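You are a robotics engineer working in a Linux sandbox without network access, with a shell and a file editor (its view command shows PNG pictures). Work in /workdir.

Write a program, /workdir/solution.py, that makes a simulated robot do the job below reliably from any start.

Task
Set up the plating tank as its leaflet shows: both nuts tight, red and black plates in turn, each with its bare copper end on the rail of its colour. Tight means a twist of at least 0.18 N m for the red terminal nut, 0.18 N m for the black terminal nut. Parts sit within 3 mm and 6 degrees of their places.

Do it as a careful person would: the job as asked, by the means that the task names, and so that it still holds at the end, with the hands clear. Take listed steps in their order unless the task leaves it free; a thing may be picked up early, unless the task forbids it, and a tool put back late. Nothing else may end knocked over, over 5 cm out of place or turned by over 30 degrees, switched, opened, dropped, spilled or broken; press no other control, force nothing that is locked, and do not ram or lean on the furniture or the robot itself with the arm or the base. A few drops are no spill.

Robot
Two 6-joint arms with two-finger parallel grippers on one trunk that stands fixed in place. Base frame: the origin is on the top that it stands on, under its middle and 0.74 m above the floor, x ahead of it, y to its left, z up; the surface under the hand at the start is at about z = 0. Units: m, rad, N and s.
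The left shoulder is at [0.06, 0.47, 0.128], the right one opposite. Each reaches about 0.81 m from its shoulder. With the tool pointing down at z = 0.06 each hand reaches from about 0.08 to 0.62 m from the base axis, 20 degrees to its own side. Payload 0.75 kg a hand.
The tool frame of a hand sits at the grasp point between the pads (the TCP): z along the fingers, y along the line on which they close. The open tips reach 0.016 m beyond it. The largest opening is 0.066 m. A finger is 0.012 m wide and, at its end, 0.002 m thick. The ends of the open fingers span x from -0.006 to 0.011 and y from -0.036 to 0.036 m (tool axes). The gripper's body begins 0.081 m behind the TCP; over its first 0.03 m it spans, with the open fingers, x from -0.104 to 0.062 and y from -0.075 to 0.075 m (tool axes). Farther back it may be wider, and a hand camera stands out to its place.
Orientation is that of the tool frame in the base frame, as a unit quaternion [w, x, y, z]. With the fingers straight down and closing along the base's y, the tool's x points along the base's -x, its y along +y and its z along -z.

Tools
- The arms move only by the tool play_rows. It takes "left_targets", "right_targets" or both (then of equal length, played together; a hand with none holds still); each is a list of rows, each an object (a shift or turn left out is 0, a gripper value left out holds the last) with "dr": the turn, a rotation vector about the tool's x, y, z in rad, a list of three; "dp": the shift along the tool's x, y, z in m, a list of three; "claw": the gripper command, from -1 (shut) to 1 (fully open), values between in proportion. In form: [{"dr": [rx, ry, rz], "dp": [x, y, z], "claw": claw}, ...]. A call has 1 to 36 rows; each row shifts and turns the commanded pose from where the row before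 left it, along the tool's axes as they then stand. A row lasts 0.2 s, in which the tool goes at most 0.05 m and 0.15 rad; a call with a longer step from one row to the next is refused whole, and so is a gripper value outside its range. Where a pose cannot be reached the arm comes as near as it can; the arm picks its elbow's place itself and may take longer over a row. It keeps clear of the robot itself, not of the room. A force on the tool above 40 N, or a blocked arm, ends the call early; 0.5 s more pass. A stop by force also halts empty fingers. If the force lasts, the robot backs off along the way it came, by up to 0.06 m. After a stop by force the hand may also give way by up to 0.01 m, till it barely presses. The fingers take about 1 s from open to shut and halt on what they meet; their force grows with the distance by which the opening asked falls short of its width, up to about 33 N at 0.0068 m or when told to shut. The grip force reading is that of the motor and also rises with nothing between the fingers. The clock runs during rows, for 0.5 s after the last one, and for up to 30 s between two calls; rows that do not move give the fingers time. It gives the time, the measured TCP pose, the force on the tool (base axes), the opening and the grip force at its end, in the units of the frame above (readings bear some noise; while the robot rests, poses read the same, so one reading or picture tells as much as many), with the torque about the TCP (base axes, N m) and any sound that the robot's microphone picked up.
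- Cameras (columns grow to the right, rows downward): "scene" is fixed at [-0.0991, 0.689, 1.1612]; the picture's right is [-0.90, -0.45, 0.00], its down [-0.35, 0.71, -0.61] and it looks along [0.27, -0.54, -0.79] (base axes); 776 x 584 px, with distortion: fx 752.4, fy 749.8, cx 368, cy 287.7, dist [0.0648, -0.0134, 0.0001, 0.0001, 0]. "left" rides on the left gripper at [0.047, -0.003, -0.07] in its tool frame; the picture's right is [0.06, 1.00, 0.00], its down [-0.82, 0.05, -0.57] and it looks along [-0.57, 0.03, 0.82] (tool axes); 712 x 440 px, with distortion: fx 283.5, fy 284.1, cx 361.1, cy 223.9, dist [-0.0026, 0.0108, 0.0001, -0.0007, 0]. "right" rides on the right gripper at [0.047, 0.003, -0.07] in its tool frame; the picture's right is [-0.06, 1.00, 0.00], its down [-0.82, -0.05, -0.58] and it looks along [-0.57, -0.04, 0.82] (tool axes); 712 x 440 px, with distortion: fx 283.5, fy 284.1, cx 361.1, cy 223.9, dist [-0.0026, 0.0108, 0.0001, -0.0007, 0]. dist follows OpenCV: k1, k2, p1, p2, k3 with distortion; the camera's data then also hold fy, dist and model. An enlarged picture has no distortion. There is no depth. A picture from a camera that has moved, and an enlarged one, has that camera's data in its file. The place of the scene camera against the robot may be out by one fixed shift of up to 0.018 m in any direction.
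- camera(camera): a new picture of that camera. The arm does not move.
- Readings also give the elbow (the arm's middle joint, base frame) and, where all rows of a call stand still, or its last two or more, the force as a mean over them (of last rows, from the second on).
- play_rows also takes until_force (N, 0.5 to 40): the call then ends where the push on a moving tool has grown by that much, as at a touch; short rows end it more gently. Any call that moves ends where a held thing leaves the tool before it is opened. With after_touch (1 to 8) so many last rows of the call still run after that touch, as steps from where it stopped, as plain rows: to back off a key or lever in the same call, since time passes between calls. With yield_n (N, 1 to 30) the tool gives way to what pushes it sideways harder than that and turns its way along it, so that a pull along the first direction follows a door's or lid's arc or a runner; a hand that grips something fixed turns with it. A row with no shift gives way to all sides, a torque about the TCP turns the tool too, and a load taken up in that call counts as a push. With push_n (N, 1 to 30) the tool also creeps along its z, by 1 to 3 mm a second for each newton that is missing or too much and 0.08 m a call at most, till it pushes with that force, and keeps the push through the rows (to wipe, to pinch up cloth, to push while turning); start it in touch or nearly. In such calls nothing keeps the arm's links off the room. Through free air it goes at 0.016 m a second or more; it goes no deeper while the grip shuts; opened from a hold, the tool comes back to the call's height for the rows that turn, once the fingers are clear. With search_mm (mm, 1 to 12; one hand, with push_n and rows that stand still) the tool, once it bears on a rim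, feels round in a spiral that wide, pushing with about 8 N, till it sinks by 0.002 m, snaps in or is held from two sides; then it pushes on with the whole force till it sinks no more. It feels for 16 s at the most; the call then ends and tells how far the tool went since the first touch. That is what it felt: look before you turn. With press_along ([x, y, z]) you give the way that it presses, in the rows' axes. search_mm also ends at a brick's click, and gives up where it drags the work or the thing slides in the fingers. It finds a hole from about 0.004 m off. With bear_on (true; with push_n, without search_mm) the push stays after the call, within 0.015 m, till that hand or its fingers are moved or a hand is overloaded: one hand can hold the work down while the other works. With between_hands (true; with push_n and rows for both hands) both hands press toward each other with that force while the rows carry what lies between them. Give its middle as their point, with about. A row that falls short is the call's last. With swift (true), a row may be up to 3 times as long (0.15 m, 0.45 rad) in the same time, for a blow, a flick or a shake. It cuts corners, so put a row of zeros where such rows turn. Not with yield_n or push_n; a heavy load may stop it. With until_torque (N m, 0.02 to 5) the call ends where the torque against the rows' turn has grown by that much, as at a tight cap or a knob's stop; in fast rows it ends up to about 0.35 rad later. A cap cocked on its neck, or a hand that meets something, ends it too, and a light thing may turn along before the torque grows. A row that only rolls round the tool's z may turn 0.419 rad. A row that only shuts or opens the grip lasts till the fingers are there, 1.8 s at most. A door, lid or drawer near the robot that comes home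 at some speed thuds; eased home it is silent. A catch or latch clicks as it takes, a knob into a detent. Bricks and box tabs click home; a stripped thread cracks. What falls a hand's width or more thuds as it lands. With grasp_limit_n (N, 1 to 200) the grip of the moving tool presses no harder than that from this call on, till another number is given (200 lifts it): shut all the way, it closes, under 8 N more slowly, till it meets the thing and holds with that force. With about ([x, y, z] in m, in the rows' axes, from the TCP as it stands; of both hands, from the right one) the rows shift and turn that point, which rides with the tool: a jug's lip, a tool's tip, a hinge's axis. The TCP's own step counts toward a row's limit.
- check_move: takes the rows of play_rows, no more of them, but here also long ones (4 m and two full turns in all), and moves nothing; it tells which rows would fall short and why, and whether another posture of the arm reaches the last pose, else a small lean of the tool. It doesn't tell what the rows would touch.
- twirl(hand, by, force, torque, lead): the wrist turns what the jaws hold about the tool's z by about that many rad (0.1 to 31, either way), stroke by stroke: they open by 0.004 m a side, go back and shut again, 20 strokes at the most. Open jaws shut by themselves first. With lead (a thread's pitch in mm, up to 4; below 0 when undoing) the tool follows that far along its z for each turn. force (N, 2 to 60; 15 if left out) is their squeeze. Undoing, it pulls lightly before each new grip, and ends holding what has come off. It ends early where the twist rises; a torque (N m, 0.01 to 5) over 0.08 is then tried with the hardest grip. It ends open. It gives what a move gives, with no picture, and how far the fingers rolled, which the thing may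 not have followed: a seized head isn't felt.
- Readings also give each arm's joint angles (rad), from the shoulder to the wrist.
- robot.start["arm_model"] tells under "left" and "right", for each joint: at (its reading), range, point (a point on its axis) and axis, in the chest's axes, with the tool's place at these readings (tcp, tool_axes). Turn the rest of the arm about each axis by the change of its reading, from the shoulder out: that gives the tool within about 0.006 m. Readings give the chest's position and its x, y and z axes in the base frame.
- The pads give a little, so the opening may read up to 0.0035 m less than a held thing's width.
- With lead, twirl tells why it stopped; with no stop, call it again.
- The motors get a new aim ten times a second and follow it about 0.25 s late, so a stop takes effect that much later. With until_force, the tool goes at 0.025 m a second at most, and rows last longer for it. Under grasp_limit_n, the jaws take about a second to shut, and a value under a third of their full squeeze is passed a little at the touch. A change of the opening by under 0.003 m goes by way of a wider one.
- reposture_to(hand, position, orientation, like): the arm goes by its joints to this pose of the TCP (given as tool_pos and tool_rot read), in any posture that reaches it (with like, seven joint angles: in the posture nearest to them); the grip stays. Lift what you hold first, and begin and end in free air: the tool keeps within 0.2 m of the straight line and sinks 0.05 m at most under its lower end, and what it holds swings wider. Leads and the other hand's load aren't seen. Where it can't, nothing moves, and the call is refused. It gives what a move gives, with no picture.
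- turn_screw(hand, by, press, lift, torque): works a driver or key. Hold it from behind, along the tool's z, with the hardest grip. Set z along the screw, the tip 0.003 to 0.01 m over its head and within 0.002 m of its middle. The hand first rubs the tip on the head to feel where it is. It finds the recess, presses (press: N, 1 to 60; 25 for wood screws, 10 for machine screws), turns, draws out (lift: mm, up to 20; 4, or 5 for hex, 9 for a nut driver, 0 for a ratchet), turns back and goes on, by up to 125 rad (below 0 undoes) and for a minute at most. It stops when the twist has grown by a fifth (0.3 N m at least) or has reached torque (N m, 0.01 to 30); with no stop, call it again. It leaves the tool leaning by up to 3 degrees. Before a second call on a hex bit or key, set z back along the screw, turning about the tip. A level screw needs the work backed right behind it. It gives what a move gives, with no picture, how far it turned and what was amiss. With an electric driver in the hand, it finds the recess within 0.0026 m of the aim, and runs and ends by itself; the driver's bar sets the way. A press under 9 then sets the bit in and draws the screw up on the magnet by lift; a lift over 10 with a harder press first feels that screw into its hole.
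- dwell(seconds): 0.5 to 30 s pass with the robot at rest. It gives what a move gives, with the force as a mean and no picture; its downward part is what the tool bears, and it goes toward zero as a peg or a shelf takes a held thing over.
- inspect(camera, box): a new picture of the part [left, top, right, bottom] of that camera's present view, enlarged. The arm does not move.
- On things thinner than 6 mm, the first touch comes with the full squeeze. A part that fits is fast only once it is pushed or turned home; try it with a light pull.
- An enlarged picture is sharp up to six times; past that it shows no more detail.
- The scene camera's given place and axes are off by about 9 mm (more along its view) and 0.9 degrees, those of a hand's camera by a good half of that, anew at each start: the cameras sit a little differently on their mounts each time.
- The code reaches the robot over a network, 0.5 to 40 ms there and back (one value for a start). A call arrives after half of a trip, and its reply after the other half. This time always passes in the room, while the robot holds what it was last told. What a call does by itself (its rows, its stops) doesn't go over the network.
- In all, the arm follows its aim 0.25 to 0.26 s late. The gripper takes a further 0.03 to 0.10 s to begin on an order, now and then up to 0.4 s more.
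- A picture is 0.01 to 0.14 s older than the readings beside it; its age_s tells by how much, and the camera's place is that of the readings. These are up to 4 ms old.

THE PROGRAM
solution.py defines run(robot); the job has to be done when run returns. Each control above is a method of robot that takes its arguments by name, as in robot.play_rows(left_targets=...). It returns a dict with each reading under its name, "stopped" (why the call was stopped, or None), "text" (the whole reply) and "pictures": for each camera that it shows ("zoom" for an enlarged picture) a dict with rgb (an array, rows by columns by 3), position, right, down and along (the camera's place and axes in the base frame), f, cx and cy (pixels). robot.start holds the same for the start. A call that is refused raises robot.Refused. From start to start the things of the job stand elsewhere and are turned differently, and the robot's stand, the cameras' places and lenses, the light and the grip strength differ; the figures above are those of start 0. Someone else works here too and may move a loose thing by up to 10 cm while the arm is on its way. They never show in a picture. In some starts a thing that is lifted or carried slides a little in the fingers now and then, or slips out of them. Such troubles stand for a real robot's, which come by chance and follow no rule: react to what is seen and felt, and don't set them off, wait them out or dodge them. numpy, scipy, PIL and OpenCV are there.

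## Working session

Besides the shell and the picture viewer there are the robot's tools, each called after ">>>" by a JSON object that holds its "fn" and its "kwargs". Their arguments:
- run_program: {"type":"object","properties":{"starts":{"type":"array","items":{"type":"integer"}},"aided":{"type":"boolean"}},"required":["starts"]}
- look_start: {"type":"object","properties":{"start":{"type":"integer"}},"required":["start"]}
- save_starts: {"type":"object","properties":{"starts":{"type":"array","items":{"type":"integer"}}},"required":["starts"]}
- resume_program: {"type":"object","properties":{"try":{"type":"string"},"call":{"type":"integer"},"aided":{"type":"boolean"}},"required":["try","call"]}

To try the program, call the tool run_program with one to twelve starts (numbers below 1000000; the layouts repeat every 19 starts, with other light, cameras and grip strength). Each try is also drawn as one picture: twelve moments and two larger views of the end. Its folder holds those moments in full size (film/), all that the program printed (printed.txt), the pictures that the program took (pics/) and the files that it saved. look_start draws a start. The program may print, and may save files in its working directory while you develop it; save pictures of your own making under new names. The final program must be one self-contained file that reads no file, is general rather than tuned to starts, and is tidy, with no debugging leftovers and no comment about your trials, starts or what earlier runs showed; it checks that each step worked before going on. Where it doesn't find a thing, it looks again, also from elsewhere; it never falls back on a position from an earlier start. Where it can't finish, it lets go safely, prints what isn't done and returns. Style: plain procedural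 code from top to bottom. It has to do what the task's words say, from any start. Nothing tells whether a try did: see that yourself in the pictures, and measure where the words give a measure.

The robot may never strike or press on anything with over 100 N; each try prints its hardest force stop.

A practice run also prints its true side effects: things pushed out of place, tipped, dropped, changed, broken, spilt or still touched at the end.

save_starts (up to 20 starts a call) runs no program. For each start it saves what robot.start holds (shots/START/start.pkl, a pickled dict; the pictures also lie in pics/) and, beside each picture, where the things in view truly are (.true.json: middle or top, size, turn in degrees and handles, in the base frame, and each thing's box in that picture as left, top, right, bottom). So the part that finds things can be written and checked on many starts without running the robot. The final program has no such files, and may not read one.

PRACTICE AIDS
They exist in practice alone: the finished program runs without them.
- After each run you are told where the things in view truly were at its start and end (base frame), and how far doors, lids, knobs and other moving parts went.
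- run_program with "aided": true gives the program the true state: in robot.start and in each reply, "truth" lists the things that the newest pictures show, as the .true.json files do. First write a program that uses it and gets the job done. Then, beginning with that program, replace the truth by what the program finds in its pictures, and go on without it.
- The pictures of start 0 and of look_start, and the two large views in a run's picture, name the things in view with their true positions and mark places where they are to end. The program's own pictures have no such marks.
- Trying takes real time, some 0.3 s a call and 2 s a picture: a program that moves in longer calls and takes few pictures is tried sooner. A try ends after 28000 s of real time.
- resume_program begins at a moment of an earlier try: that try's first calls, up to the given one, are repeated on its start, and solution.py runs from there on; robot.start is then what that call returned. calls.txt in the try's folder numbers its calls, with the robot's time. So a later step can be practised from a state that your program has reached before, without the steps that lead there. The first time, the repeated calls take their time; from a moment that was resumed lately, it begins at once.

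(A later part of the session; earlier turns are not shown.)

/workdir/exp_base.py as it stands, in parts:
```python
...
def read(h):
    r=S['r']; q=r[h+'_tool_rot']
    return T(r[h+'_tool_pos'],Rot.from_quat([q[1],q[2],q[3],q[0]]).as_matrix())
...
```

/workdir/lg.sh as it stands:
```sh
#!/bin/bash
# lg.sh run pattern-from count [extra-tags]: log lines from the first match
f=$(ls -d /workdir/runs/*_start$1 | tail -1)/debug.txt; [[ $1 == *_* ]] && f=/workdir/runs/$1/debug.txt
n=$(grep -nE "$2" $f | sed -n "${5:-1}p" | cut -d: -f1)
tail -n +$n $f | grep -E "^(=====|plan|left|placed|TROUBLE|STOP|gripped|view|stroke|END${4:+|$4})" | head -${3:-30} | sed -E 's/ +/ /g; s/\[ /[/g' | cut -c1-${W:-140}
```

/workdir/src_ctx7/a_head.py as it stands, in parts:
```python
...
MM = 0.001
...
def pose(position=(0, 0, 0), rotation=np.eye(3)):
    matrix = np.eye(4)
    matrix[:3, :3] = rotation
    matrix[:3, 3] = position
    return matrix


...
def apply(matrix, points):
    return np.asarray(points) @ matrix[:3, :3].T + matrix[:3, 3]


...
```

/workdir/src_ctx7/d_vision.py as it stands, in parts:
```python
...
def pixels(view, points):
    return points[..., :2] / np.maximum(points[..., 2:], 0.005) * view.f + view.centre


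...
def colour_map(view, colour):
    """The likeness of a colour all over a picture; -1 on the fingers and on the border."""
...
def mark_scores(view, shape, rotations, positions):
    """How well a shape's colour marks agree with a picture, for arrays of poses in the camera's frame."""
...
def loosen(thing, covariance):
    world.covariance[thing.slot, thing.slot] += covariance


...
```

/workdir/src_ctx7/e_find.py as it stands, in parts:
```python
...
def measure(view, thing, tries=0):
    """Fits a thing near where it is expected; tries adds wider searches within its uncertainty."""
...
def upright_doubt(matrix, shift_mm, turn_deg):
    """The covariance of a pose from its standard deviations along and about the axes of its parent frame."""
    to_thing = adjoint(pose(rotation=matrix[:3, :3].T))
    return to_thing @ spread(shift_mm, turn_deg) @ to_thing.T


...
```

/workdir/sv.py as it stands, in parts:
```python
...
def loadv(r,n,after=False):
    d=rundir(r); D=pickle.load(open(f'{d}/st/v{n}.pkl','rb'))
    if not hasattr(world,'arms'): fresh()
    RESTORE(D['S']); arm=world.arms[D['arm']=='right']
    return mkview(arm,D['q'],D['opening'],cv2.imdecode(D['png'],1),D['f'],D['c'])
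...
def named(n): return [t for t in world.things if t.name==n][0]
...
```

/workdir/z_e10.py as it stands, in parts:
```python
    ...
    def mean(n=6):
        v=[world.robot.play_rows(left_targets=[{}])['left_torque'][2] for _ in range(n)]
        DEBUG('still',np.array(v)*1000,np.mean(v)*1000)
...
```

View /workdir/v/a.png

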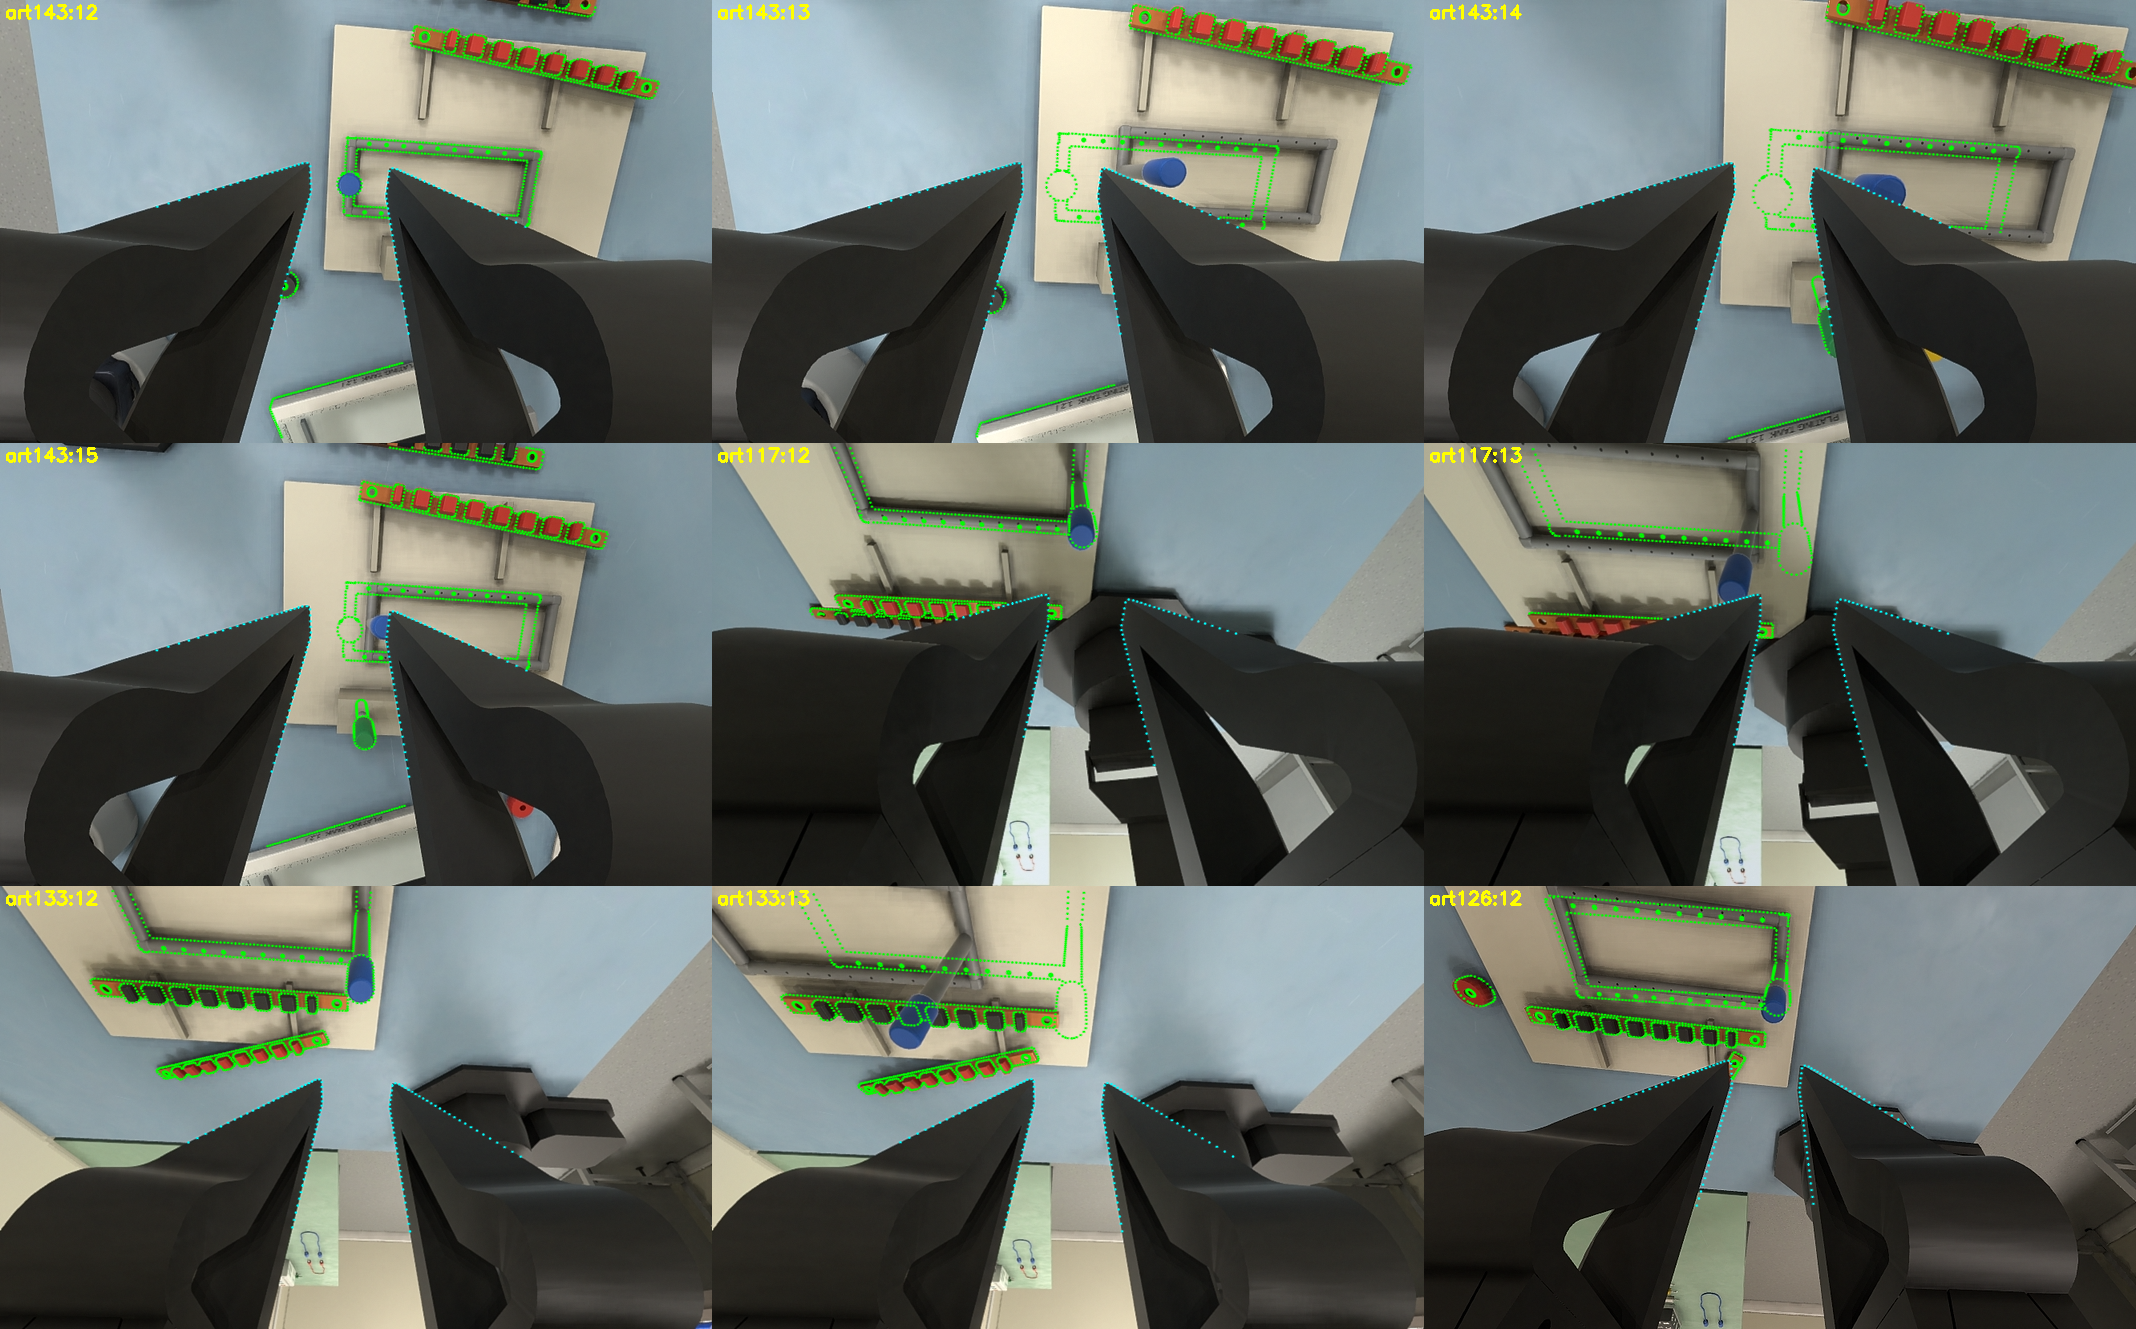

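```bash
cd /workdir; export OMP_NUM_THREADS=1 OPENBLAS_NUM_THREADS=1; cat off.py | head -40; cat > t32.py <<'E'
# approach views of loose things: quality and marks
from sv import *
import re
def groups(view,shape,placed):
    o=[]
    for colour,points,wanted in shape.marks:
        uv=np.clip(pixels(view,apply(placed,points))+.5,0,view.size-1).astype(int); val=colour_map(view,colour)[uv[:,1],uv[:,0]]; val=val[val>=0]
        o.append(np.nan if not len(val) else (val if wanted else 1-val).mean())
    return np.array(o)
for run in sys.argv[1:]:
    L=open(run+'/debug.txt').read().split('\n'); name=None
    for l in L:
        if l.startswith('plan'): name=re.match(r'plan (.*?) (left|right)',l)[1]; k=0
        if l.startswith(('gripped','TROUBLE')): name=None
        if l.startswith('view') and name:
            n=int(l.split()[1]); v=loadv(run,n); t=named(name); k+=1
            if t.hand or t.seated or t.kind not in ('sparger','rail','plate'): continue
            loosen(t,upright_doubt(t.pose,[.2,.2,.05],[.04,.04,.15])); f=measure(v,t); 
            print(run[-12:],n,k,t.kind,'%.2f %.2f'%(f.quality,f.shown/t.least_seen),groups(v,t.shape,f.placed).round(2),flush=True)
E
(python t32.py runs/022_start* > /tmp/a22.txt &  python t32.py runs/024_start* > /tmp/a24.txt; wait); cat /tmp/a22.txt /tmp/a24.txt > /tmp/a.txt; wc -l /tmp/a.txt; for k in sparger rail plate; do echo $k; grep $k /tmp/a.txt | awk '{print $5}' | sort -n | awk '{a[NR]=$1} END{for(i=0;i<=20;i++) printf "%s ", a[int(1+(NR-1)*i/20)]; print ""}'; grep $k /tmp/a.txt | sort -n -k5 | head -22; done
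```

```text
# offline harness
import pickle,sys,time,glob,numpy as np
np.set_printoptions(precision=4, suppress=True, linewidth=200)
VERB=set()
def DEBUG(tag,*a):
    if tag in VERB: print(tag,*[np.round(x,3) if not isinstance(x,str) else x for x in a])
for f in sorted(glob.glob('/workdir/src/[a-y]_*.py')): exec(compile(open(f).read(),f,'exec'))
from dev import truth
from scipy.spatial.transform import Rotation as Rot
TN={'tank':'plating tank','sparger':'air sparger','red rail':'red bus rail','black rail':'black bus rail','red nut':'red terminal nut','black nut':'black terminal nut','heater':'immersion heater','probe':'reference probe','thermometer':'stem thermometer'}
MID={'tank':[0,0,-.0415],'sparger':[0,0,.061],'rail':[0,0,.0065],'nut':[0,0,.0085],'probe':[0,0,.045],'plate':[0,0,-.0208]}
def truths(s):
    import re
    return TR[s%19]
def middle(t): return apply(world_pose(t),MID[t.kind])
def terr(t,T):
    n=TN.get(t.name) or ('anode plate' if 'red' in t.name else 'cathode plate')
    c=[np.array(x['centre']) for x in T if x['name']==n]
    if t.pose is None: return 'MISSING'
    if not c: return 'notruth'
    e=min((middle(t)-x for x in c),key=norm)*1000
    return '%d,%d,%d'%tuple(e.round())
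def mkview(arm,q,opening,im,f,c): return Record(arm=arm,q=q,image=im.astype('f4'),size=np.array(im.shape[1::-1]),f=f,centre=np.array(c),maps={},fingers=make_shape(finger_solids(opening/MM),step=2))
def load_new(d):
    D=pickle.load(open(d+'/data.pkl','rb')); set_up(Record(start=D['start']))
    return [mkview(world.arms[v[0]=='right'],*v[1:]) for v in D['views']]
def load_survey(s):
    D=pickle.load(open(f'/workdir/survey/{s}.pkl','rb'))
    L=pickle.load(open(glob.glob(f'/workdir/runs/01[01]_start{s}/log.pkl')[0],'rb'))
    set_up(Record(start=L[0][2])); V=[]
    for h,tag,p,r in D:
        arm=world.arms[h=='right']; arm.opening=r[h+'_gripper_width']; axes=np.array([p['right'],p['down'],p['along']]).T; V.append(mkview(arm,nominal_joints(arm,pose(p['position'],cv2.Rodrigues(cv2.Rodrigues(axes)[0])[0])@inv(arm.eye)),arm.opening,p['rgb'],p['f'],(p['cx'],p['cy'])))
    return V
def overlay(view,things=None,z=1):
    im=np.ascontiguousarray(view.image[:,:,::-1].astype('u1')); im=cv2.resize(im,None,fx=z,fy=z,interpolation=cv2.INTER_CUBIC)
    for t in [None]+[t for t in (things or world.things) if t.pose is not None and (t.hand is None or t.hand is view.arm)]:
        sh=view.fingers if t is None else t.shape; M=expect(view,t)[0]; i=outline(view,sh,M,scenery(view,t) if t else [])[0]
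        for u in pixels(view,apply(M,sh.points[i])): cv2.circle(im,(int((u[0]+.5)*z*16-8),int((u[1]+.5)*z*16-8)),10,(0,255,0) if t else (255,255,0),-1,cv2.LINE_AA,4)
    return im
def sheet(ims,out='v/a.png',cols=3):
596 /tmp/a.txt
sparger
0.00 0.50 0.71 0.77 0.78 0.79 0.80 0.81 0.82 0.83 0.84 0.85 0.85 0.86 0.87 0.89 0.90 0.90 0.91 0.92 1.00 
024_start132 57 1 sparger 0.00 0.00 [nan nan nan]
024_start133 13 2 sparger 0.28 3.24 [0.   0.57 0.27]
024_start143 13 2 sparger 0.35 3.64 [0.   0.69 0.39]
024_start143 14 3 sparger 0.47 4.33 [0.   0.79 0.19]
022_start117 13 2 sparger 0.50 3.88 [0.   0.51 0.12]
022_start117 14 3 sparger 0.62 4.15 [0.   0.83 0.23]
024_start126 12 1 sparger 0.64 5.95 [1.   1.   0.13]
022_start115 20 1 sparger 0.66 7.26 [0.99 0.84 0.66]
024_start143 15 1 sparger 0.71 4.79 [0.   0.98 0.31]
022_start115 21 2 sparger 0.74 7.04 [0.93 0.7  0.74]
024_start131 20 1 sparger 0.76 7.37 [0.96 1.   0.66]
024_start132 56 4 sparger 0.76 7.17 [0.93 0.89 0.56]
022_start121 14 3 sparger 0.77 6.76 [0.82 1.   0.25]
022_start122 13 2 sparger 0.77 7.05 [1.   0.98 0.37]
024_start133 24 1 sparger 0.77 7.40 [1.   1.   0.18]
022_start120 12 1 sparger 0.78 5.20 [0.98 0.99 0.23]
022_start121 12 1 sparger 0.78 7.09 [1.   1.   0.27]
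024_start130 13 2 sparger 0.78 5.00 [1.   0.97 0.34]
022_start115 22 3 sparger 0.79 7.00 [0.83 0.7  0.76]
022_start121 13 2 sparger 0.79 6.95 [1.   1.   0.24]
022_start122 14 3 sparger 0.79 6.82 [0.96 1.   0.43]
024_start130 14 3 sparger 0.79 4.96 [0.71 0.97 0.33]
rail
0.00 0.72 0.74 0.76 0.78 0.79 0.80 0.81 0.82 0.83 0.85 0.85 0.87 0.87 0.89 0.90 0.91 0.92 0.94 0.96 0.99 
024_start131 45 2 rail 0.00 3.48 [0. 0. 0. 1.]
024_start131 46 3 rail 0.00 3.16 [0.02 0.16 0.   1.  ]
022_start124 37 3 rail 0.51 4.69 [0.9  0.78 1.   1.  ]
022_start124 36 2 rail 0.65 5.25 [1.   0.92 1.   1.  ]
022_start120 22 3 rail 0.66 2.73 [1.   0.49 0.82 0.99]
024_start129 24 3 rail 0.67 4.68 [0.99 0.9  1.   1.  ]
024_start130 23 3 rail 0.68 2.70 [0.99 0.47 0.61 0.98]
022_start114 21 3 rail 0.72 2.97 [1.   0.54 0.5  1.  ]
022_start120 29 3 rail 0.73 3.78 [0.92 0.85 0.95 1.  ]
022_start121 20 2 rail 0.73 2.87 [1.   0.88 1.   1.  ]
022_start122 21 3 rail 0.73 3.08 [1.   0.86 1.   0.99]
024_start130 30 3 rail 0.73 2.70 [0.99 0.4  0.66 1.  ]
022_start115 29 1 rail 0.74 3.55 [0.88 0.75 0.1  0.99]
022_start115 30 2 rail 0.74 3.28 [0.93 0.53 0.87 0.99]
022_start115 31 3 rail 0.74 2.89 [0.9  0.44 0.51 0.99]
024_start135 23 3 rail 0.74 3.10 [0.99 0.79 0.99 0.99]
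024_start133 32 1 rail 0.75 3.36 [0.91 0.79 0.04 1.  ]
022_start119 20 2 rail 0.76 2.86 [1.  0.7 1.  1. ]
022_start119 21 3 rail 0.76 2.66 [1.   0.57 0.78 1.  ]
022_start120 21 2 rail 0.76 2.88 [1.   0.69 1.   0.99]
022_start121 21 3 rail 0.76 2.67 [0.99 0.8  1.   1.  ]
022_start122 20 2 rail 0.76 3.41 [1.   0.94 0.99 0.99]
plate
0.00 0.77 0.82 0.85 0.86 0.87 0.87 0.88 0.88 0.89 0.90 0.91 0.92 0.93 0.94 0.95 0.97 0.97 0.99 0.99 1.00 
022_start118 108 1 plate 0.00 0.00 [nan nan nan nan]
022_start118 101 3 plate 0.65 1.91 [ 1. nan nan nan]
022_start118 93 3 plate 0.67 2.42 [1. 1. 1. 1.]
022_start118 92 2 plate 0.69 2.71 [1. 1. 1. 1.]
022_start120 166 1 plate 0.69 3.89 [1. 1. 1. 1.]
022_start120 129 3 plate 0.70 2.69 [1. 1. 1. 1.]
022_start120 146 3 plate 0.70 2.86 [1. 1. 1. 1.]
022_start123 93 2 plate 0.71 3.06 [1. 1. 1. 1.]
022_start124 112 1 plate 0.71 3.79 [1. 1. 1. 1.]
022_start125 107 2 plate 0.72 3.67 [1. 1. 1. 1.]
022_start123 120 3 plate 0.73 1.53 [0.89 0.05 0.   0.89]
024_start130 106 1 plate 0.73 3.80 [1. 1. 1. 1.]
022_start120 167 2 plate 0.74 3.80 [1. 1. 1. 1.]
022_start123 152 3 plate 0.74 4.00 [0.75 1.   1.   1.  ]
022_start120 168 3 plate 0.75 3.52 [1. 1. 1. 1.]
022_start123 111 3 plate 0.75 3.00 [1.   0.74 0.7  1.  ]
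022_start119 156 3 plate 0.76 1.61 [1.   1.   0.33 1.  ]
022_start119 111 3 plate 0.77 1.59 [1.   1.   0.33 1.  ]
022_start119 171 1 plate 0.77 1.24 [1.   0.67  nan 1.  ]
022_start123 151 2 plate 0.77 3.99 [0.99 1.   1.   1.  ]
022_start123 94 3 plate 0.77 3.18 [1. 1. 1. 1.]
024_start127 109 2 plate 0.77 3.49 [1. 1. 1. 1.]
```

```bash
cd /workdir; export OMP_NUM_THREADS=1 OPENBLAS_NUM_THREADS=1; cat > t32.py <<'E'
# approach views of loose things: ratio of the best mark score along the thing's length to the score where it is taken to be
from sv import *
import re
def ratio(view,shape,placed):
    d=np.arange(-100,101,4)*MM; s=mark_scores(view,shape,placed[:3,:3],apply(placed,d[:,None]*[1,0,0]))
    return s[abs(d)>0.01].max()/s[abs(d)<0.005].max()
for run in sys.argv[1:]:
    L=open(run+'/debug.txt').read().split('\n'); name=None
    for l in L:
        if l.startswith('plan'): name=re.match(r'plan (.*?) (left|right)',l)[1]; k=0
        if l.startswith(('gripped','TROUBLE')): name=None
        if l.startswith('view') and name and 'plate' not in name:
            n=int(l.split()[1]); v=loadv(run,n); t=named(name); k+=1
            if t.hand or t.seated or t.kind not in ('sparger','rail'): continue
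            loosen(t,upright_doubt(t.pose,[.2,.2,.05],[.04,.04,.15])); f=measure(v,t); 
            print(run[-12:],n,k,t.kind,'%.2f'%f.quality,*['%.2f'%ratio(v,t.shape,f.placed@pose([d*MM,0,0])) for d in ((0,24,-24,48,-48) if t.kind=='rail' else (0,16,-16,48,-48))],flush=True)
E
(python t32.py runs/022_start* > /tmp/a22.txt &  python t32.py runs/024_start* > /tmp/a24.txt; wait); cat /tmp/a22.txt /tmp/a24.txt > /tmp/a.txt; for k in sparger rail; do echo $k; for c in 6 7 8 9 10; do grep $k /tmp/a.txt | awk -v c=$c '{print $c}' | sort -n | awk '{a[NR]=$1} END{for(i=0;i<=20;i++) printf "%s ", a[int(1+(NR-1)*i/20)]; print ""}'; done; grep $k /tmp/a.txt | sort -rn -k6 | head -10; done
```

```text
sparger
0.04 0.05 0.05 0.05 0.05 0.05 0.05 0.06 0.06 0.21 0.23 0.27 0.41 0.41 0.43 0.43 0.44 0.47 0.56 9.38 21.95 
0.05 1.00 2.44 2.68 2.82 3.84 4.27 4.61 5.08 19.69 20.14 20.55 20.73 20.97 21.15 21.71 22.02 22.75 23.01 23.63 24.29 
1.00 1.79 2.17 2.27 2.37 2.42 2.64 4.14 4.54 14.29 16.94 18.09 18.57 19.07 19.44 19.89 20.65 21.46 21.95 22.42 23.22 
0.52 1.79 2.35 2.64 2.75 2.82 5.61 18.58 19.29 20.16 20.66 20.88 21.25 22.18 22.54 23.01 23.66 24.47 24.94 25.30 26.26 
1.00 1.78 2.35 2.51 2.58 4.55 15.74 17.24 17.68 18.56 19.62 20.01 20.28 20.57 20.91 21.61 22.86 23.37 23.64 24.22 25.40 
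024_start133 13 2 sparger 0.28 21.95 22.85 19.44 20.50 1.26
022_start117 14 3 sparger 0.62 21.53 0.05 18.42 20.16 20.01
024_start143 14 3 sparger 0.47 20.33 3.84 2.17 0.52 16.17
024_start143 15 1 sparger 0.71 18.88 0.41 21.46 2.82 2.55
024_start143 13 2 sparger 0.35 10.54 1.22 1.31 1.76 1.29
022_start117 13 2 sparger 0.50 9.38 0.80 7.50 10.84 7.60
024_start132 57 1 sparger 0.00 1.00 1.00 1.00 1.00 1.78
024_start132 36 1 sparger 1.00 1.00 1.01 1.00 1.73 1.00
024_start132 12 1 sparger 1.00 1.00 1.00 1.00 1.79 1.00
024_start130 14 3 sparger 0.79 0.56 2.04 1.79 2.06 3.59
rail
0.14 0.19 0.22 0.35 0.36 0.37 0.38 0.39 0.41 0.42 0.44 0.45 0.45 0.46 0.48 0.49 0.51 0.53 0.59 0.72 11.95 
0.63 1.97 2.19 2.44 2.57 2.63 2.74 2.79 2.81 2.85 2.87 2.90 3.07 3.27 3.51 4.02 4.24 4.70 5.39 6.70 17.24 
1.35 2.05 2.22 2.40 2.56 2.68 2.74 2.79 2.82 2.87 2.92 3.06 3.29 3.84 3.98 4.43 4.72 5.11 5.46 6.54 18.73 
1.05 1.96 2.08 2.23 2.36 2.59 2.69 2.85 2.98 3.06 3.15 3.20 3.24 3.35 3.65 4.01 4.16 5.22 7.97 8.47 33.82 
1.49 1.82 2.15 2.23 2.31 2.45 2.60 2.84 2.90 2.99 3.08 3.16 3.23 3.53 3.88 4.09 4.25 4.45 6.23 8.24 11.78 
024_start131 46 3 rail 0.00 11.95 17.24 8.82 14.63 5.45
024_start131 45 2 rail 0.00 7.12 15.75 4.71 33.82 3.62
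024_start143 40 3 rail 0.85 2.70 4.19 1.83 7.95 1.57
024_start133 32 1 rail 0.75 1.59 0.63 2.06 1.72 1.68
022_start115 29 1 rail 0.74 1.57 0.64 2.22 1.76 2.62
024_start143 39 2 rail 0.83 1.49 2.61 1.35 7.53 1.50
022_start115 37 1 rail 0.79 1.35 0.95 1.62 1.05 1.81
022_start115 39 3 rail 0.92 0.75 2.10 2.25 1.94 2.22
024_start143 38 1 rail 0.87 0.72 1.87 2.67 2.36 1.71
024_start127 31 3 rail 0.88 0.68 2.62 1.47 2.74 1.55
```

```bash
cd /workdir; W=150 ./lg.sh 138 '===== red nut on stud' 400 'sight' | grep -vE '^(gripped)' | awk '/^view/{v=$2; next} /^sight tank 0/{t=$4; next} /^sight tank/{next} {print v, t, $0}' | cut -c1-150 | head -75
```

```text
  ===== red nut on stud call 220 t 363.8 cpu 39.69
43 0.47 sight red nut 0 0.55 0.05 0.07 0.92 [0.1 -0.2 0.7 -0.7 0.3 -0.2] [0. 1. 1. 10. 10. 10.]
43 0.47 stroke red nut 2.86 0.0 [104.1 49.9 11.1] []
44 0.47 sight red nut 0 0.68 0.06 0.08 17.01 [-0.4 -2.6 2.3 5.4 -3.5 -4.7] [1. 1. 1. 10. 10. 10.]
44 0.47 stroke red nut 5.72 0.0 [103.9 49.5 12.1] []
45 0.53 sight red nut 0 0.7 0.06 0.08 20.31 [-0.4 -1.9 2.7 5.7 -3.1 -2.8] [1. 1. 1. 10. 10. 10.]
45 0.53 stroke red nut 8.52 0.0 [103.9 49.4 12.6] []
46 0.51 sight red nut 0 0.81 0.07 0.09 16.65 [-0.4 -1.3 2.5 5.2 -2.5 -1.4] [0. 1. 1. 10. 10. 10.]
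46 0.51 stroke red nut 11.31 0.0 [103.9 49.3 12.5] []
47 0.53 sight red nut 0 0.69 0.06 0.08 16.99 [-0.4 -1.8 2.4 5.1 -2.8 -2.7] [1. 1. 1. 10. 10. 10.]
47 0.53 stroke red nut 14.1 0.0 [103.9 49.4 12.3] []
48 0.51 sight red nut 0 0.63 0.05 0.07 11.56 [-0.3 -1. 2.1 3.9 -1.9 -1. ] [0. 1. 1. 10. 10. 10.]
48 0.51 stroke red nut 16.89 0.0 [103.9 49.5 12.3] []
49 0.52 sight red nut 0 0.76 0.06 0.08 9.35 [-0.3 -0.9 1.9 3.5 -1.6 -0.8] [0. 1. 1. 10. 10. 10.]
49 0.52 stroke red nut 19.69 0.0 [103.9 49.5 12.1] []
50 0.5 sight red nut 0 0.59 0.05 0.07 7.08 [-0.3 -0.8 1.5 3. -1.7 -0.7] [0. 1. 1. 10. 10. 10.]
50 0.5 stroke red nut 22.48 0.0 [103.9 49.5 11.9] []
51 0.51 sight red nut 0 0.68 0.06 0.08 4.37 [-0.1 -0.7 1.2 2.6 -1.2 -0.6] [0. 1. 1. 10. 10. 10.]
51 0.51 stroke red nut 25.27 0.0 [104. 49.6 11.6] []
52 0.53 sight red nut 0 0.67 0.06 0.07 1.96 [-0.2 -0.4 0.8 1.6 -1.3 -0.3] [0. 1. 1. 10. 10. 10.]
52 0.53 stroke red nut 28.06 0.0 [103.9 49.8 11.2] []
53 0.51 sight red nut 0 0.61 0.05 0.07 4.44 [-0.5 -0.9 1. 2.6 -3.1 -1. ] [1. 1. 1. 10. 10. 10.]
53 0.51 stroke red nut 30.86 0.0 [103.8 49.7 11.3] []
54 0.5 sight red nut 0 0.64 0.05 0.07 1.15 [-0.2 -0.4 0.5 2. -1.2 -0.3] [0. 1. 1. 10. 10. 10.]
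54 0.5 stroke red nut 32.18 0.0 [103.9 49.8 11.2] []
55 0.51 sight red nut 0 0.62 0.05 0.07 1.61 [-0.2 -0.4 0.6 2.3 -1.2 -0.3] [0. 1. 1. 10. 10. 10.]
55 0.51 stroke red nut 33.51 0.0 [103.9 49.8 11.3] []
56 0.5 sight red nut 0 0.66 0.05 0.07 0.54 [-0.1 -0.3 0.2 2.2 -0.3 -0.2] [0. 1. 1. 10. 10. 10.]
56 0.5 stroke red nut 34.84 -0.04 [104. 49.8 11. ] []
57 0.51 sight red nut 0 0.64 0.05 0.07 1.27 [-0.2 -0.5 0.5 1.9 -1.5 -0.7] [1. 1. 1. 10. 10. 10.]
57 0.51 stroke red nut 36.16 0.0 [103.9 49.8 11.1] []
58 0.52 sight red nut 0 0.61 0.05 0.07 0.1 [-0.1 -0.1 -0. 1.1 -0.5 -0.1] [0. 1. 1. 10. 10. 10.]
58 0.52 stroke red nut 37.49 -0.22 [104. 49.9 10.8] []
59 0.51 sight red nut 0 0.72 0.06 0.08 0.61 [-0. -0.3 0.3 1.9 -0.2 -0.3] [0. 1. 1. 10. 10. 10.]
59 0.51 stroke red nut 38.82 -0.19 [104. 49.8 10.8] [210.]
60 0.53 sight red nut 0 0.59 0.05 0.06 2.58 [0.2 -0.6 0.8 1.9 0.5 -0.6] [0. 1. 1. 10. 10. 10.]
60 0.53 stroke red nut 39.32 0.0 [104.1 49.7 11.4] [210. 280.]
61 0.54 sight red nut 0 0.54 0.05 0.06 2.76 [0.4 -0.6 0.7 1.8 1.7 -0.7] [0. 1. 1. 10. 10. 10.]
61 0.54 stroke red nut 39.82 0.0 [104.2 49.8 11.6] [210. 280. 195.]
62 0.51 sight red nut 0 0.59 0.05 0.06 1.44 [0.1 -0.5 0.5 1.5 0.4 -0.5] [0. 1. 1. 10. 10. 10.]
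62 0.51 stroke red nut 40.32 0.0 [104.1 49.8 11.4] [210. 280. 195. 215.]
63 0.54 sight red nut 0 0.61 0.05 0.06 2.2 [0. -0.5 0.8 1.7 -0.3 -0.5] [0. 1. 1. 10. 10. 10.]
63 0.54 stroke red nut 40.82 0.0 [104. 49.7 11.6] [210. 280. 195. 215. 210.]
64 0.53 sight red nut 0 0.57 0.05 0.06 1.87 [0. -0.5 0.7 1.5 -0.1 -0.5] [0. 1. 1. 10. 10. 10.]
64 0.53 stroke red nut 41.32 0.0 [104.1 49.7 11.6] [210. 280. 195. 215. 210. 210.]
65 0.49 sight red nut 0 0.68 0.06 0.07 1.18 [0.1 -0.5 0. 4.1 0.8 -0.4] [0. 1. 1. 14. 14. 14.]
65 0.49 sight red nut 1 0.71 0.06 0.08 0.85 [0. -0.8 -1. 47.8 9.6 -0.6] [2. 2. 2. 71. 71. 71.]
65 0.49 sight red nut 2 0.8 0.07 0.09 0.26 [-0.2 -1.1 -1.9 49.1 25.1 -18.8] [5. 5. 5. 211. 211. 211.]
65 0.49 placed red nut 5.0 3.19 [-0.1 -1.4 -1.3 48.1 28.1 121.1]
65 0.49 TROUBLE the red nut is 5.0 mm and 3 degrees off its place
65 0.49 ===== red nut call 452 t 662.1 cpu 63.61
65 0.49 plan red nut left 0 15 0.12 direct
66 0.49 sight red nut 0 0.73 0.06 0.08 5.18 [-0.9 -0.8 0.6 2.9 -2.7 -1. ] [1. 1. 1. 10. 10. 14.]
66 0.49 sight red nut 1 0.81 0.07 0.09 0.82 [-1.4 -1.1 -0.1 4.1 -2.8 -0.3] [2. 2. 1. 20. 20. 71.]
66 0.49 sight red nut 2 0.91 0.08 0.1 0.17 [-1.5 -1.3 0. 3.8 -1.4 -15.1] [5. 5. 1. 53. 53. 211.]
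67 0.49 sight red nut 0 0.73 0.06 0.08 0.34 [-0.2 0.2 -0.5 14.9 -6.9 12.8] [1. 1. 1. 40. 36. 77.]
67 0.49 sight red nut 1 0.81 0.07 0.09 0.29 [-0.3 0.3 -0.5 17.2 -4.9 5.8] [2. 2. 2. 44. 40. 103.]
67 0.49 sight red nut 2 0.77 0.06 0.08 0.18 [0.1 0.1 -0.1 8.6 -20.6 -52.5] [5. 5. 2. 66. 64. 224.]
68 0.49 sight red nut 0 0.7 0.06 0.08 0.11 [-0. 0.1 0.1 3.3 -4.9 -3.4] [1. 1. 1. 30. 29. 71.]
68 0.49 sight red nut 1 0.73 0.06 0.08 0.04 [-0.1 0.1 0. 5.3 -3.9 -2.3] [2. 2. 1. 35. 34. 99.]
68 0.49 sight red nut 2 0.77 0.06 0.08 0.03 [-0.1 0.2 0. 9.7 -5.3 -3.9] [5. 5. 2. 60. 60. 222.]
68 0.49 ===== red nut on stud call 465 t 676.3 cpu 64.86
69 0.54 sight red nut 0 0.52 0.04 0.05 7.54 [-0.6 -0.7 1.6 2.6 -1.9 -1. ] [1. 1. 1. 10. 10. 10.]
69 0.54 stroke red nut 41.82 -0.38 [104.2 49.6 10.6] [290.]
70 0.55 sight red nut 0 0.57 0.05 0.06 1.81 [-0.6 -0.4 0.7 0.6 -2. -1.2] [1. 1. 1. 10. 10. 10.]
70 0.55 stroke red nut 42.32 0.0 [104. 49.8 11.1] [290. 210.]
71 0.53 sight red nut 0 0.63 0.05 0.07 0.61 [-0.3 -0.1 0.3 -0. -1.4 -0.3] [1. 1. 1. 10. 10. 10.]
71 0.53 stroke red nut 42.82 0.0 [104. 49.8 11.2] [290. 210. 220.]
72 0.52 sight red nut 0 0.55 0.05 0.06 0.53 [-0.3 -0.2 0.2 0.2 -1.6 -0.3] [0. 0. 1. 10. 10. 10.]
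72 0.52 stroke red nut 43.32 0.0 [104. 49.8 11.1] [290. 210. 220. 250.]
73 0.48 sight red nut 0 0.7 0.06 0.08 1.03 [-0.2 -0.4 -0. 4.6 -1.6 -0.3] [1. 0. 1. 14. 14. 14.]
73 0.48 sight red nut 1 0.77 0.06 0.08 0.7 [-0.5 -0.3 -0.9 41.6 -20.9 -0.2] [2. 2. 2. 71. 71. 71.]
73 0.48 sight red nut 2 0.8 0.07 0.09 0.16 [-0.6 -0.1 -1.2 57.4 -24.5 -8. ] [5. 5. 5. 211. 211. 211.]
73 0.48 placed red nut 5.07 3.57 [-0.1 -0.8 -1.1 65.2 10.7 1178.6]
73 0.48 TROUBLE the red nut is 5.1 mm and 4 degrees off its place
```

```bash
cd /workdir; export OMP_NUM_THREADS=1 OPENBLAS_NUM_THREADS=1; python sv.py runs/024_start138 41 44 65 111 112 113 c2;  W=130 ./lg.sh 138 '===== sparger' 400 'sight tank 0' | grep -E '^(view|sight|=====)' | awk '/^view/{v=$2; next} {print v, $0}' | head -30
```

```text
 ===== sparger call 38 t 117.4 cpu 26.6
16 sight tank 0 0.94 1.2 1.33 0.34 [-0.2 -0.1 0.3 0.2 2.6 0.8] [1. 1. 1. 5. 5. 5.]
17 sight tank 0 0.96 1.03 1.15 0.64 [0.1 0.1 0.3 2.1 -0. 1.1] [1. 1. 1. 4. 4. 4.]
18 sight tank 0 0.98 0.57 0.62 1.01 [-0. -0.3 0.2 0.5 -1.2 -1.4] [1. 1. 0. 3. 3. 3.]
19 sight tank 0 0.96 0.55 0.6 0.76 [0.1 -0.2 0. 0.8 -1.6 0.3] [0. 0. 0. 3. 3. 3.]
20 sight tank 0 0.95 1.2 1.32 0.06 [-0. -0. 0. 0.2 0.5 -0.4] [0. 0. 0. 3. 3. 3.]
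20 ===== black rail call 103 t 208.7 cpu 28.96
25 sight tank 0 0.99 0.52 0.52 0.48 [-0.3 0.4 0.3 -0.3 1.1 -0.8] [1. 1. 1. 4. 4. 4.]
26 sight tank 0 1.0 0.42 0.42 0.59 [-0.2 -0.2 0. 0.7 1.3 -0.6] [1. 0. 0. 3. 3. 3.]
27 sight tank 0 1.0 0.73 0.74 0.78 [-0. -0.2 -0.2 -0.9 0. 0.4] [1. 0. 0. 3. 3. 3.]
27 ===== red rail call 139 t 255.5 cpu 31.75
32 sight tank 0 0.97 0.77 0.77 1.5 [-0.2 -0. -0.4 -3.1 1.4 1.9] [1. 1. 1. 4. 4. 4.]
33 sight tank 0 0.97 0.62 0.62 2.31 [-0.4 0.1 -0. -2.1 1.8 0.9] [0. 0. 0. 3. 3. 3.]
34 sight tank 0 0.98 0.63 0.63 1.16 [-0.1 -0.1 0.1 -2.1 0.6 -0.5] [0. 0. 0. 2. 3. 3.]
35 sight tank 0 0.95 0.88 0.9 0.59 [-0.2 0.1 -0. -1.3 0.3 -0.4] [0. 0. 0. 3. 3. 3.]
35 ===== red nut call 187 t 309.8 cpu 35.69
40 sight tank 0 0.52 0.89 0.92 7.7 [0. -0.9 -1.3 -9.6 6.3 -0.6] [1. 1. 1. 5. 4. 5.]
41 sight tank 0 0.47 0.72 0.76 4.6 [0. -0.2 -0.2 -3.3 5.7 1.3] [1. 1. 1. 3. 3. 4.]
42 sight tank 0 0.44 0.57 0.6 3.5 [0.3 -0.3 -0.1 -3.3 3.5 0.5] [0. 0. 0. 3. 3. 3.]
42 ===== red nut on stud call 220 t 363.8 cpu 39.69
43 sight tank 0 0.47 0.6 0.65 5.74 [0.8 -0.4 -0.4 -1.9 -1.2 1.5] [0. 0. 0. 3. 3. 3.]
44 sight tank 0 0.47 0.6 0.64 12.46 [0.4 -0.6 -0.4 -4.6 -1.6 -7.7] [0. 0. 0. 3. 3. 3.]
45 sight tank 0 0.53 0.67 0.69 17.69 [0.6 -0.1 -0.7 11.5 2.2 7.9] [1. 1. 0. 3. 4. 4.]
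46 sight tank 0 0.51 0.68 0.7 9.99 [0.2 0.6 -0.5 -6.9 3. 2.6] [0. 1. 0. 3. 3. 4.]
47 sight tank 0 0.53 0.69 0.72 19.55 [0.1 1.3 -0.3 -3.8 3.1 8.5] [0. 0. 0. 3. 3. 3.]
48 sight tank 0 0.51 0.67 0.69 7.64 [0.1 0.9 -0.5 -3.1 1.8 3.8] [0. 1. 0. 3. 3. 4.]
49 sight tank 0 0.52 0.69 0.71 6.99 [0. 0.5 -0.5 -4.2 0.7 3.4] [0. 0. 0. 3. 3. 3.]
50 sight tank 0 0.5 0.67 0.69 4.61 [0.1 0.4 -0.4 -2.3 0.9 3.8] [0. 0. 0. 3. 3. 3.]
51 sight tank 0 0.51 0.67 0.69 5.96 [0.3 0.7 -0.5 -1.7 0.6 3.1] [0. 0. 0. 3. 3. 3.]
52 sight tank 0 0.53 0.69 0.71 9.53 [0.2 0.7 -0.4 -0.8 0.7 6.7] [0. 0. 0. 3. 3. 3.]
```

View /workdir/v/a.png

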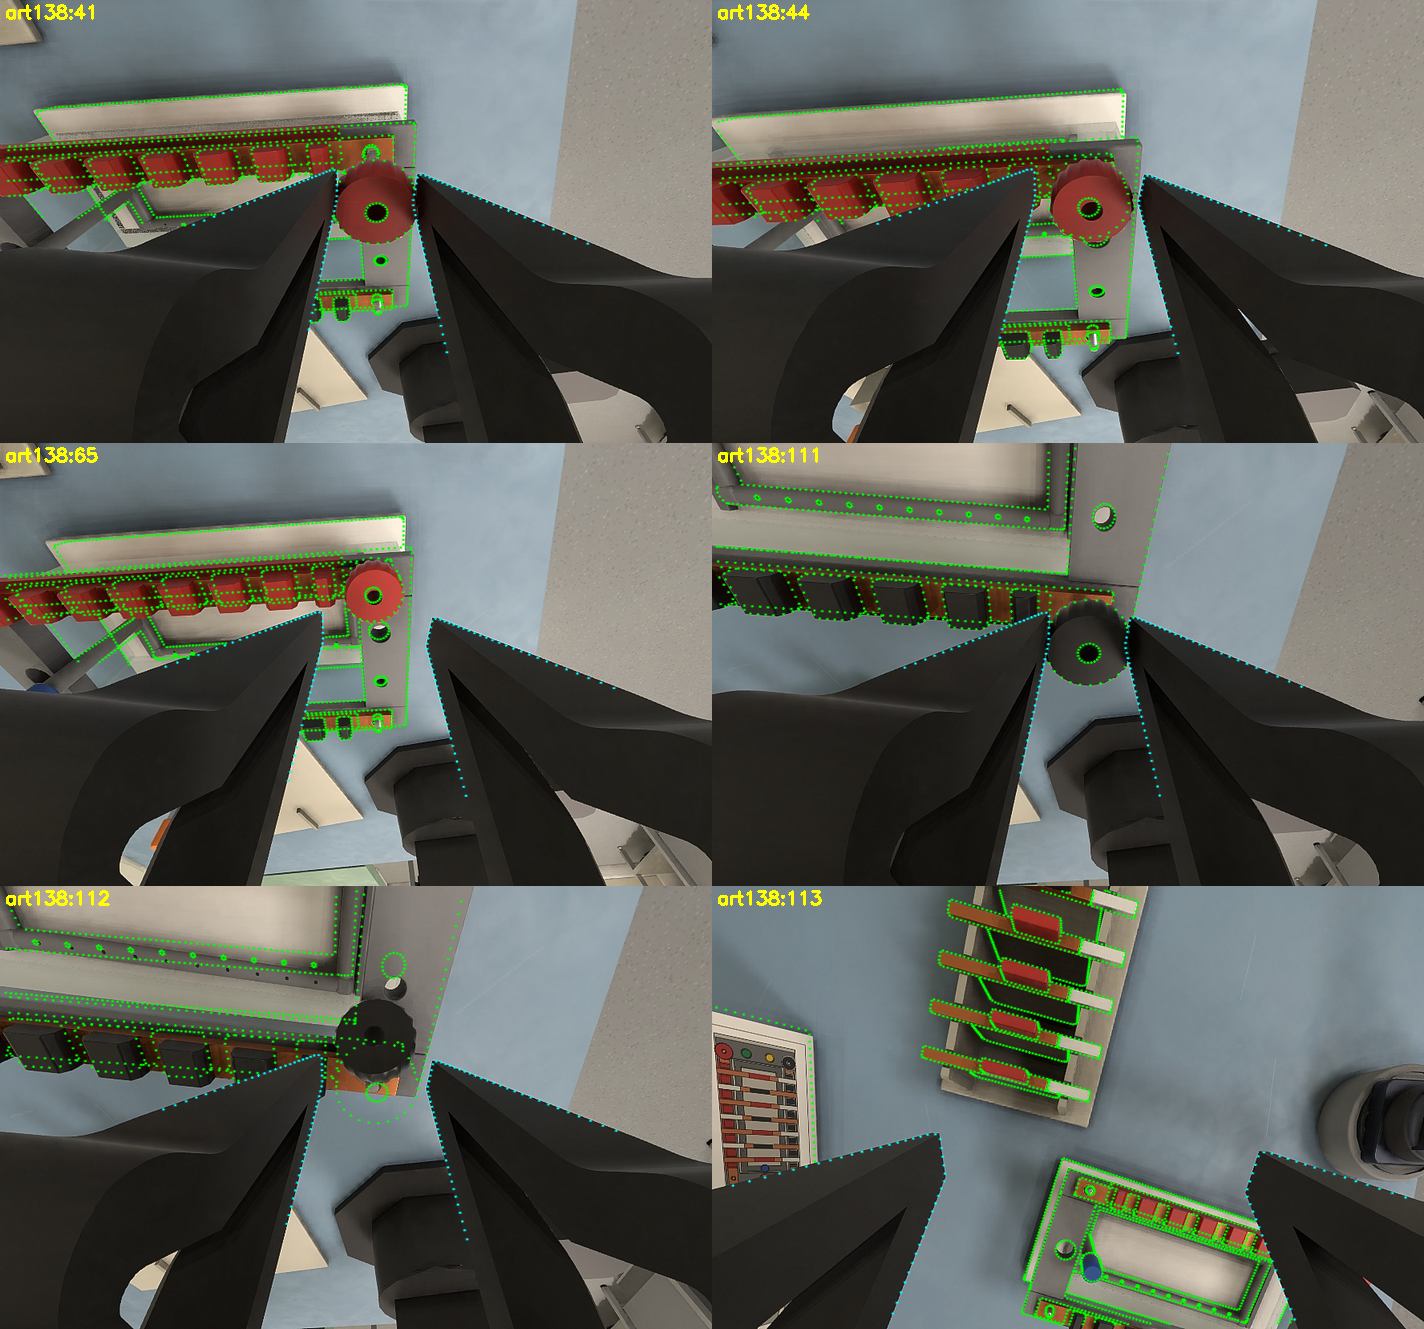

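```bash
cd /workdir; ls runs/024_start138 | head; W=150 ./lg.sh 138 '===== red rail' 45 'lower|sight red rail|line_up|slid' | tail -28; W=150 ./lg.sh 138 '===== black nut' 60 'lower|sight|line_up|slid|turn' | tail -42
```

```text
calls.txt
debug.txt
film
film.png
pics
printed.txt
solution.py
st
slid [-1. -0. -0.2 11. -2.5 0.1]
view 32 left call 160 [190. 83.2 169.4]
sight red rail 0 0.82 0.28 0.3 0.22 [-0.1 -0.1 -0.1 2.3 0.6 -0.6] [1. 0. 1. 8. 12. 4.]
slid [-1.1 -0. -0.2 13. -3.1 0.8]
view 33 left call 169 [190.8 82.2 133. ]
sight red rail 0 0.77 0.25 0.27 0.04 [0. -0. -0. 0.6 -0.1 -0.1] [1. 0. 1. 7. 11. 3.]
sight red rail 1 0.77 0.25 0.27 0.01 [0. -0. -0. 2.4 0.1 -0.2] [2. 1. 2. 29. 70. 28.]
sight red rail 2 0.78 0.26 0.27 0.0 [0. -0. -0. 2.9 0.2 -0.2] [5. 2. 6. 64. 211. 63.]
slid [-1.1 0. -0.1 13.6 -3. 1.1]
line_up red rail 18.5 1.09
view 34 left call 174 [192.2 82.1 133.3]
sight red rail 0 0.81 0.27 0.29 0.02 [0. -0. -0. 0.5 0.2 -0.1] [1. 0. 1. 7. 11. 3.]
slid [-1.1 0. -0.1 14.1 -3.2 1.2]
line_up red rail 18.5 0.66
lower 17.5 [-0.3 1.2 -0.1]
lower 14.0 [-0.3 -0. 0.1]
lower 10.5 [-0.1 0.4 0.9]
lower 7.0 [-0. 0.5 0.8]
lower 3.5 [0.1 -0. 0.9]
lower 0.0 [-0.2 -0.1 3.8]
lower 0 [-0.2 -0.1 3.8]
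lower 0 [-0.2 -0.1 3.8]
left red rail 1.28 [0.1 -0.2 1.2 3.2 4.8 -1.7]
view 35 left call 186 [190.4 83.7 163.9]
sight red rail 0 0.85 0.33 0.34 0.25 [-0.1 -0.2 -0.2 10. -5.9 -1.1] [1. 1. 1. 27. 27. 27.]
placed red rail 1.15 0.17 [0. -0.3 1.1 13.1 -1. -2.8]
===== red nut call 187 t 309.8 cpu 35.69
plan red nut left 0 75 0.0 direct
slid [0.3 0. -2.2 -1.8 -4.6 0.1]
sight tank 0 0.81 0.77 0.8 1.66 [0.3 0.6 1.1 -0.6 -0.6 0.7] [1. 1. 1. 5. 4. 5.]
view 110 left call 691 [94.6 207.7 156.5]
sight black nut 0 0.98 0.06 0.08 0.02 [0. -0. -0. -0.5 -1.9 -0. ] [1. 0. 1. 17. 17. 11.]
slid [0.2 0. -2.2 -2.7 -6.3 0.1]
sight tank 0 0.81 0.64 0.67 1.07 [0.2 0.2 0.1 -1.3 -1.2 2.2] [0. 0. 1. 4. 3. 3.]
view 111 left call 693 [96. 207.9 138.2]
sight black nut 0 0.89 0.06 0.08 0.04 [-0. -0. 0. -0.6 -1.2 -0. ] [0. 0. 1. 16. 16. 12.]
slid [0.2 0. -2.2 -3. -7.5 0.1]
sight tank 0 0.82 0.71 0.72 1.64 [0.1 0.1 0.5 1.9 -0.4 -1.1] [0. 0. 0. 4. 3. 3.]
line_up black nut 8.0 0.22
lower 7.67 [0. -0.2 -0.8]
lower 3.83 [-0.5 -0.5 -0.2]
lower 0.0 [-0.5 -1.3 2.8]
lower 0 [-0.4 -1.7 2.6]
lower 0 [-0.3 -1.7 2.6]
left black nut -0.86 [-1.6 1.4 -0.8 7.3 10.1 -0.4]
===== black nut on stud call 699 t 1087.6 cpu 96.86
turn 10 120.0 0.0 1.01 24.9 [104.7 -48.1 34.2]
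turn 20 140.0 20.0 0.59 24.9 [104.3 -48.3 34.2]
turn 30 170.0 40.0 0.33 24.9 [104.3 -48.5 34.3]
turn 40 120.0 -20.0 0.35 24.9 [104. -48.6 34.4]
turn 50 160.0 30.0 0.35 24.9 [104.1 -48.3 34.5]
turn 60 70.0 -70.0 0.46 24.8 [104.5 -48.3 34.4]
turn 70 110.0 -20.0 1.16 24.8 [103.5 -48.8 34.4]
turn 80 170.0 50.0 1.38 24.8 [103.6 -47.6 34.5]
turn 81 100.0 -30.0 0.36 24.8 [103.9 -47.4 34.5]
view 112 left call 713 [96. 206.6 132.8]
sight tank 0 0.2 0.16 0.16 2.54 [0.5 -0.4 -0.1 0.2 0.1 1.1] [0. 0. 0. 3. 3. 3.]
sight tank 1 0.26 0.21 0.22 5.18 [2.1 0.6 0.3 -0.4 -0.3 -18. ] [2. 2. 1. 4. 3. 9.]
sight tank 2 0.86 0.67 0.69 6.96 [2.6 -2.4 0.1 10.2 8.5 -46. ] [5. 5. 1. 7. 7. 26.]
sight black nut 0 0.05 0.0 0.0 0.0 [0. -0. 0. 0.1 0. -0.1] [1. 1. 1. 10. 10. 10.]
TROUBLE the black nut is off its stud
view 113 left call 718 [283.3 42.4 337.8]
view 114 left call 720 [291.6 218.6 352.6]
view 115 left call 722 [312.7 389.2 360.9]
view 116 left call 725 [348.8 505.1 360.1]
view 117 right call 730 [283.9 -38.4 333.8]
view 118 right call 732 [294.8 -218.1 344.2]
view 119 right call 734 [315.5 -387.5 354.4]
view 120 right call 737 [344.9 -505.8 355.1]
view 121 right call 741 [196.6 44. 326.9]
```

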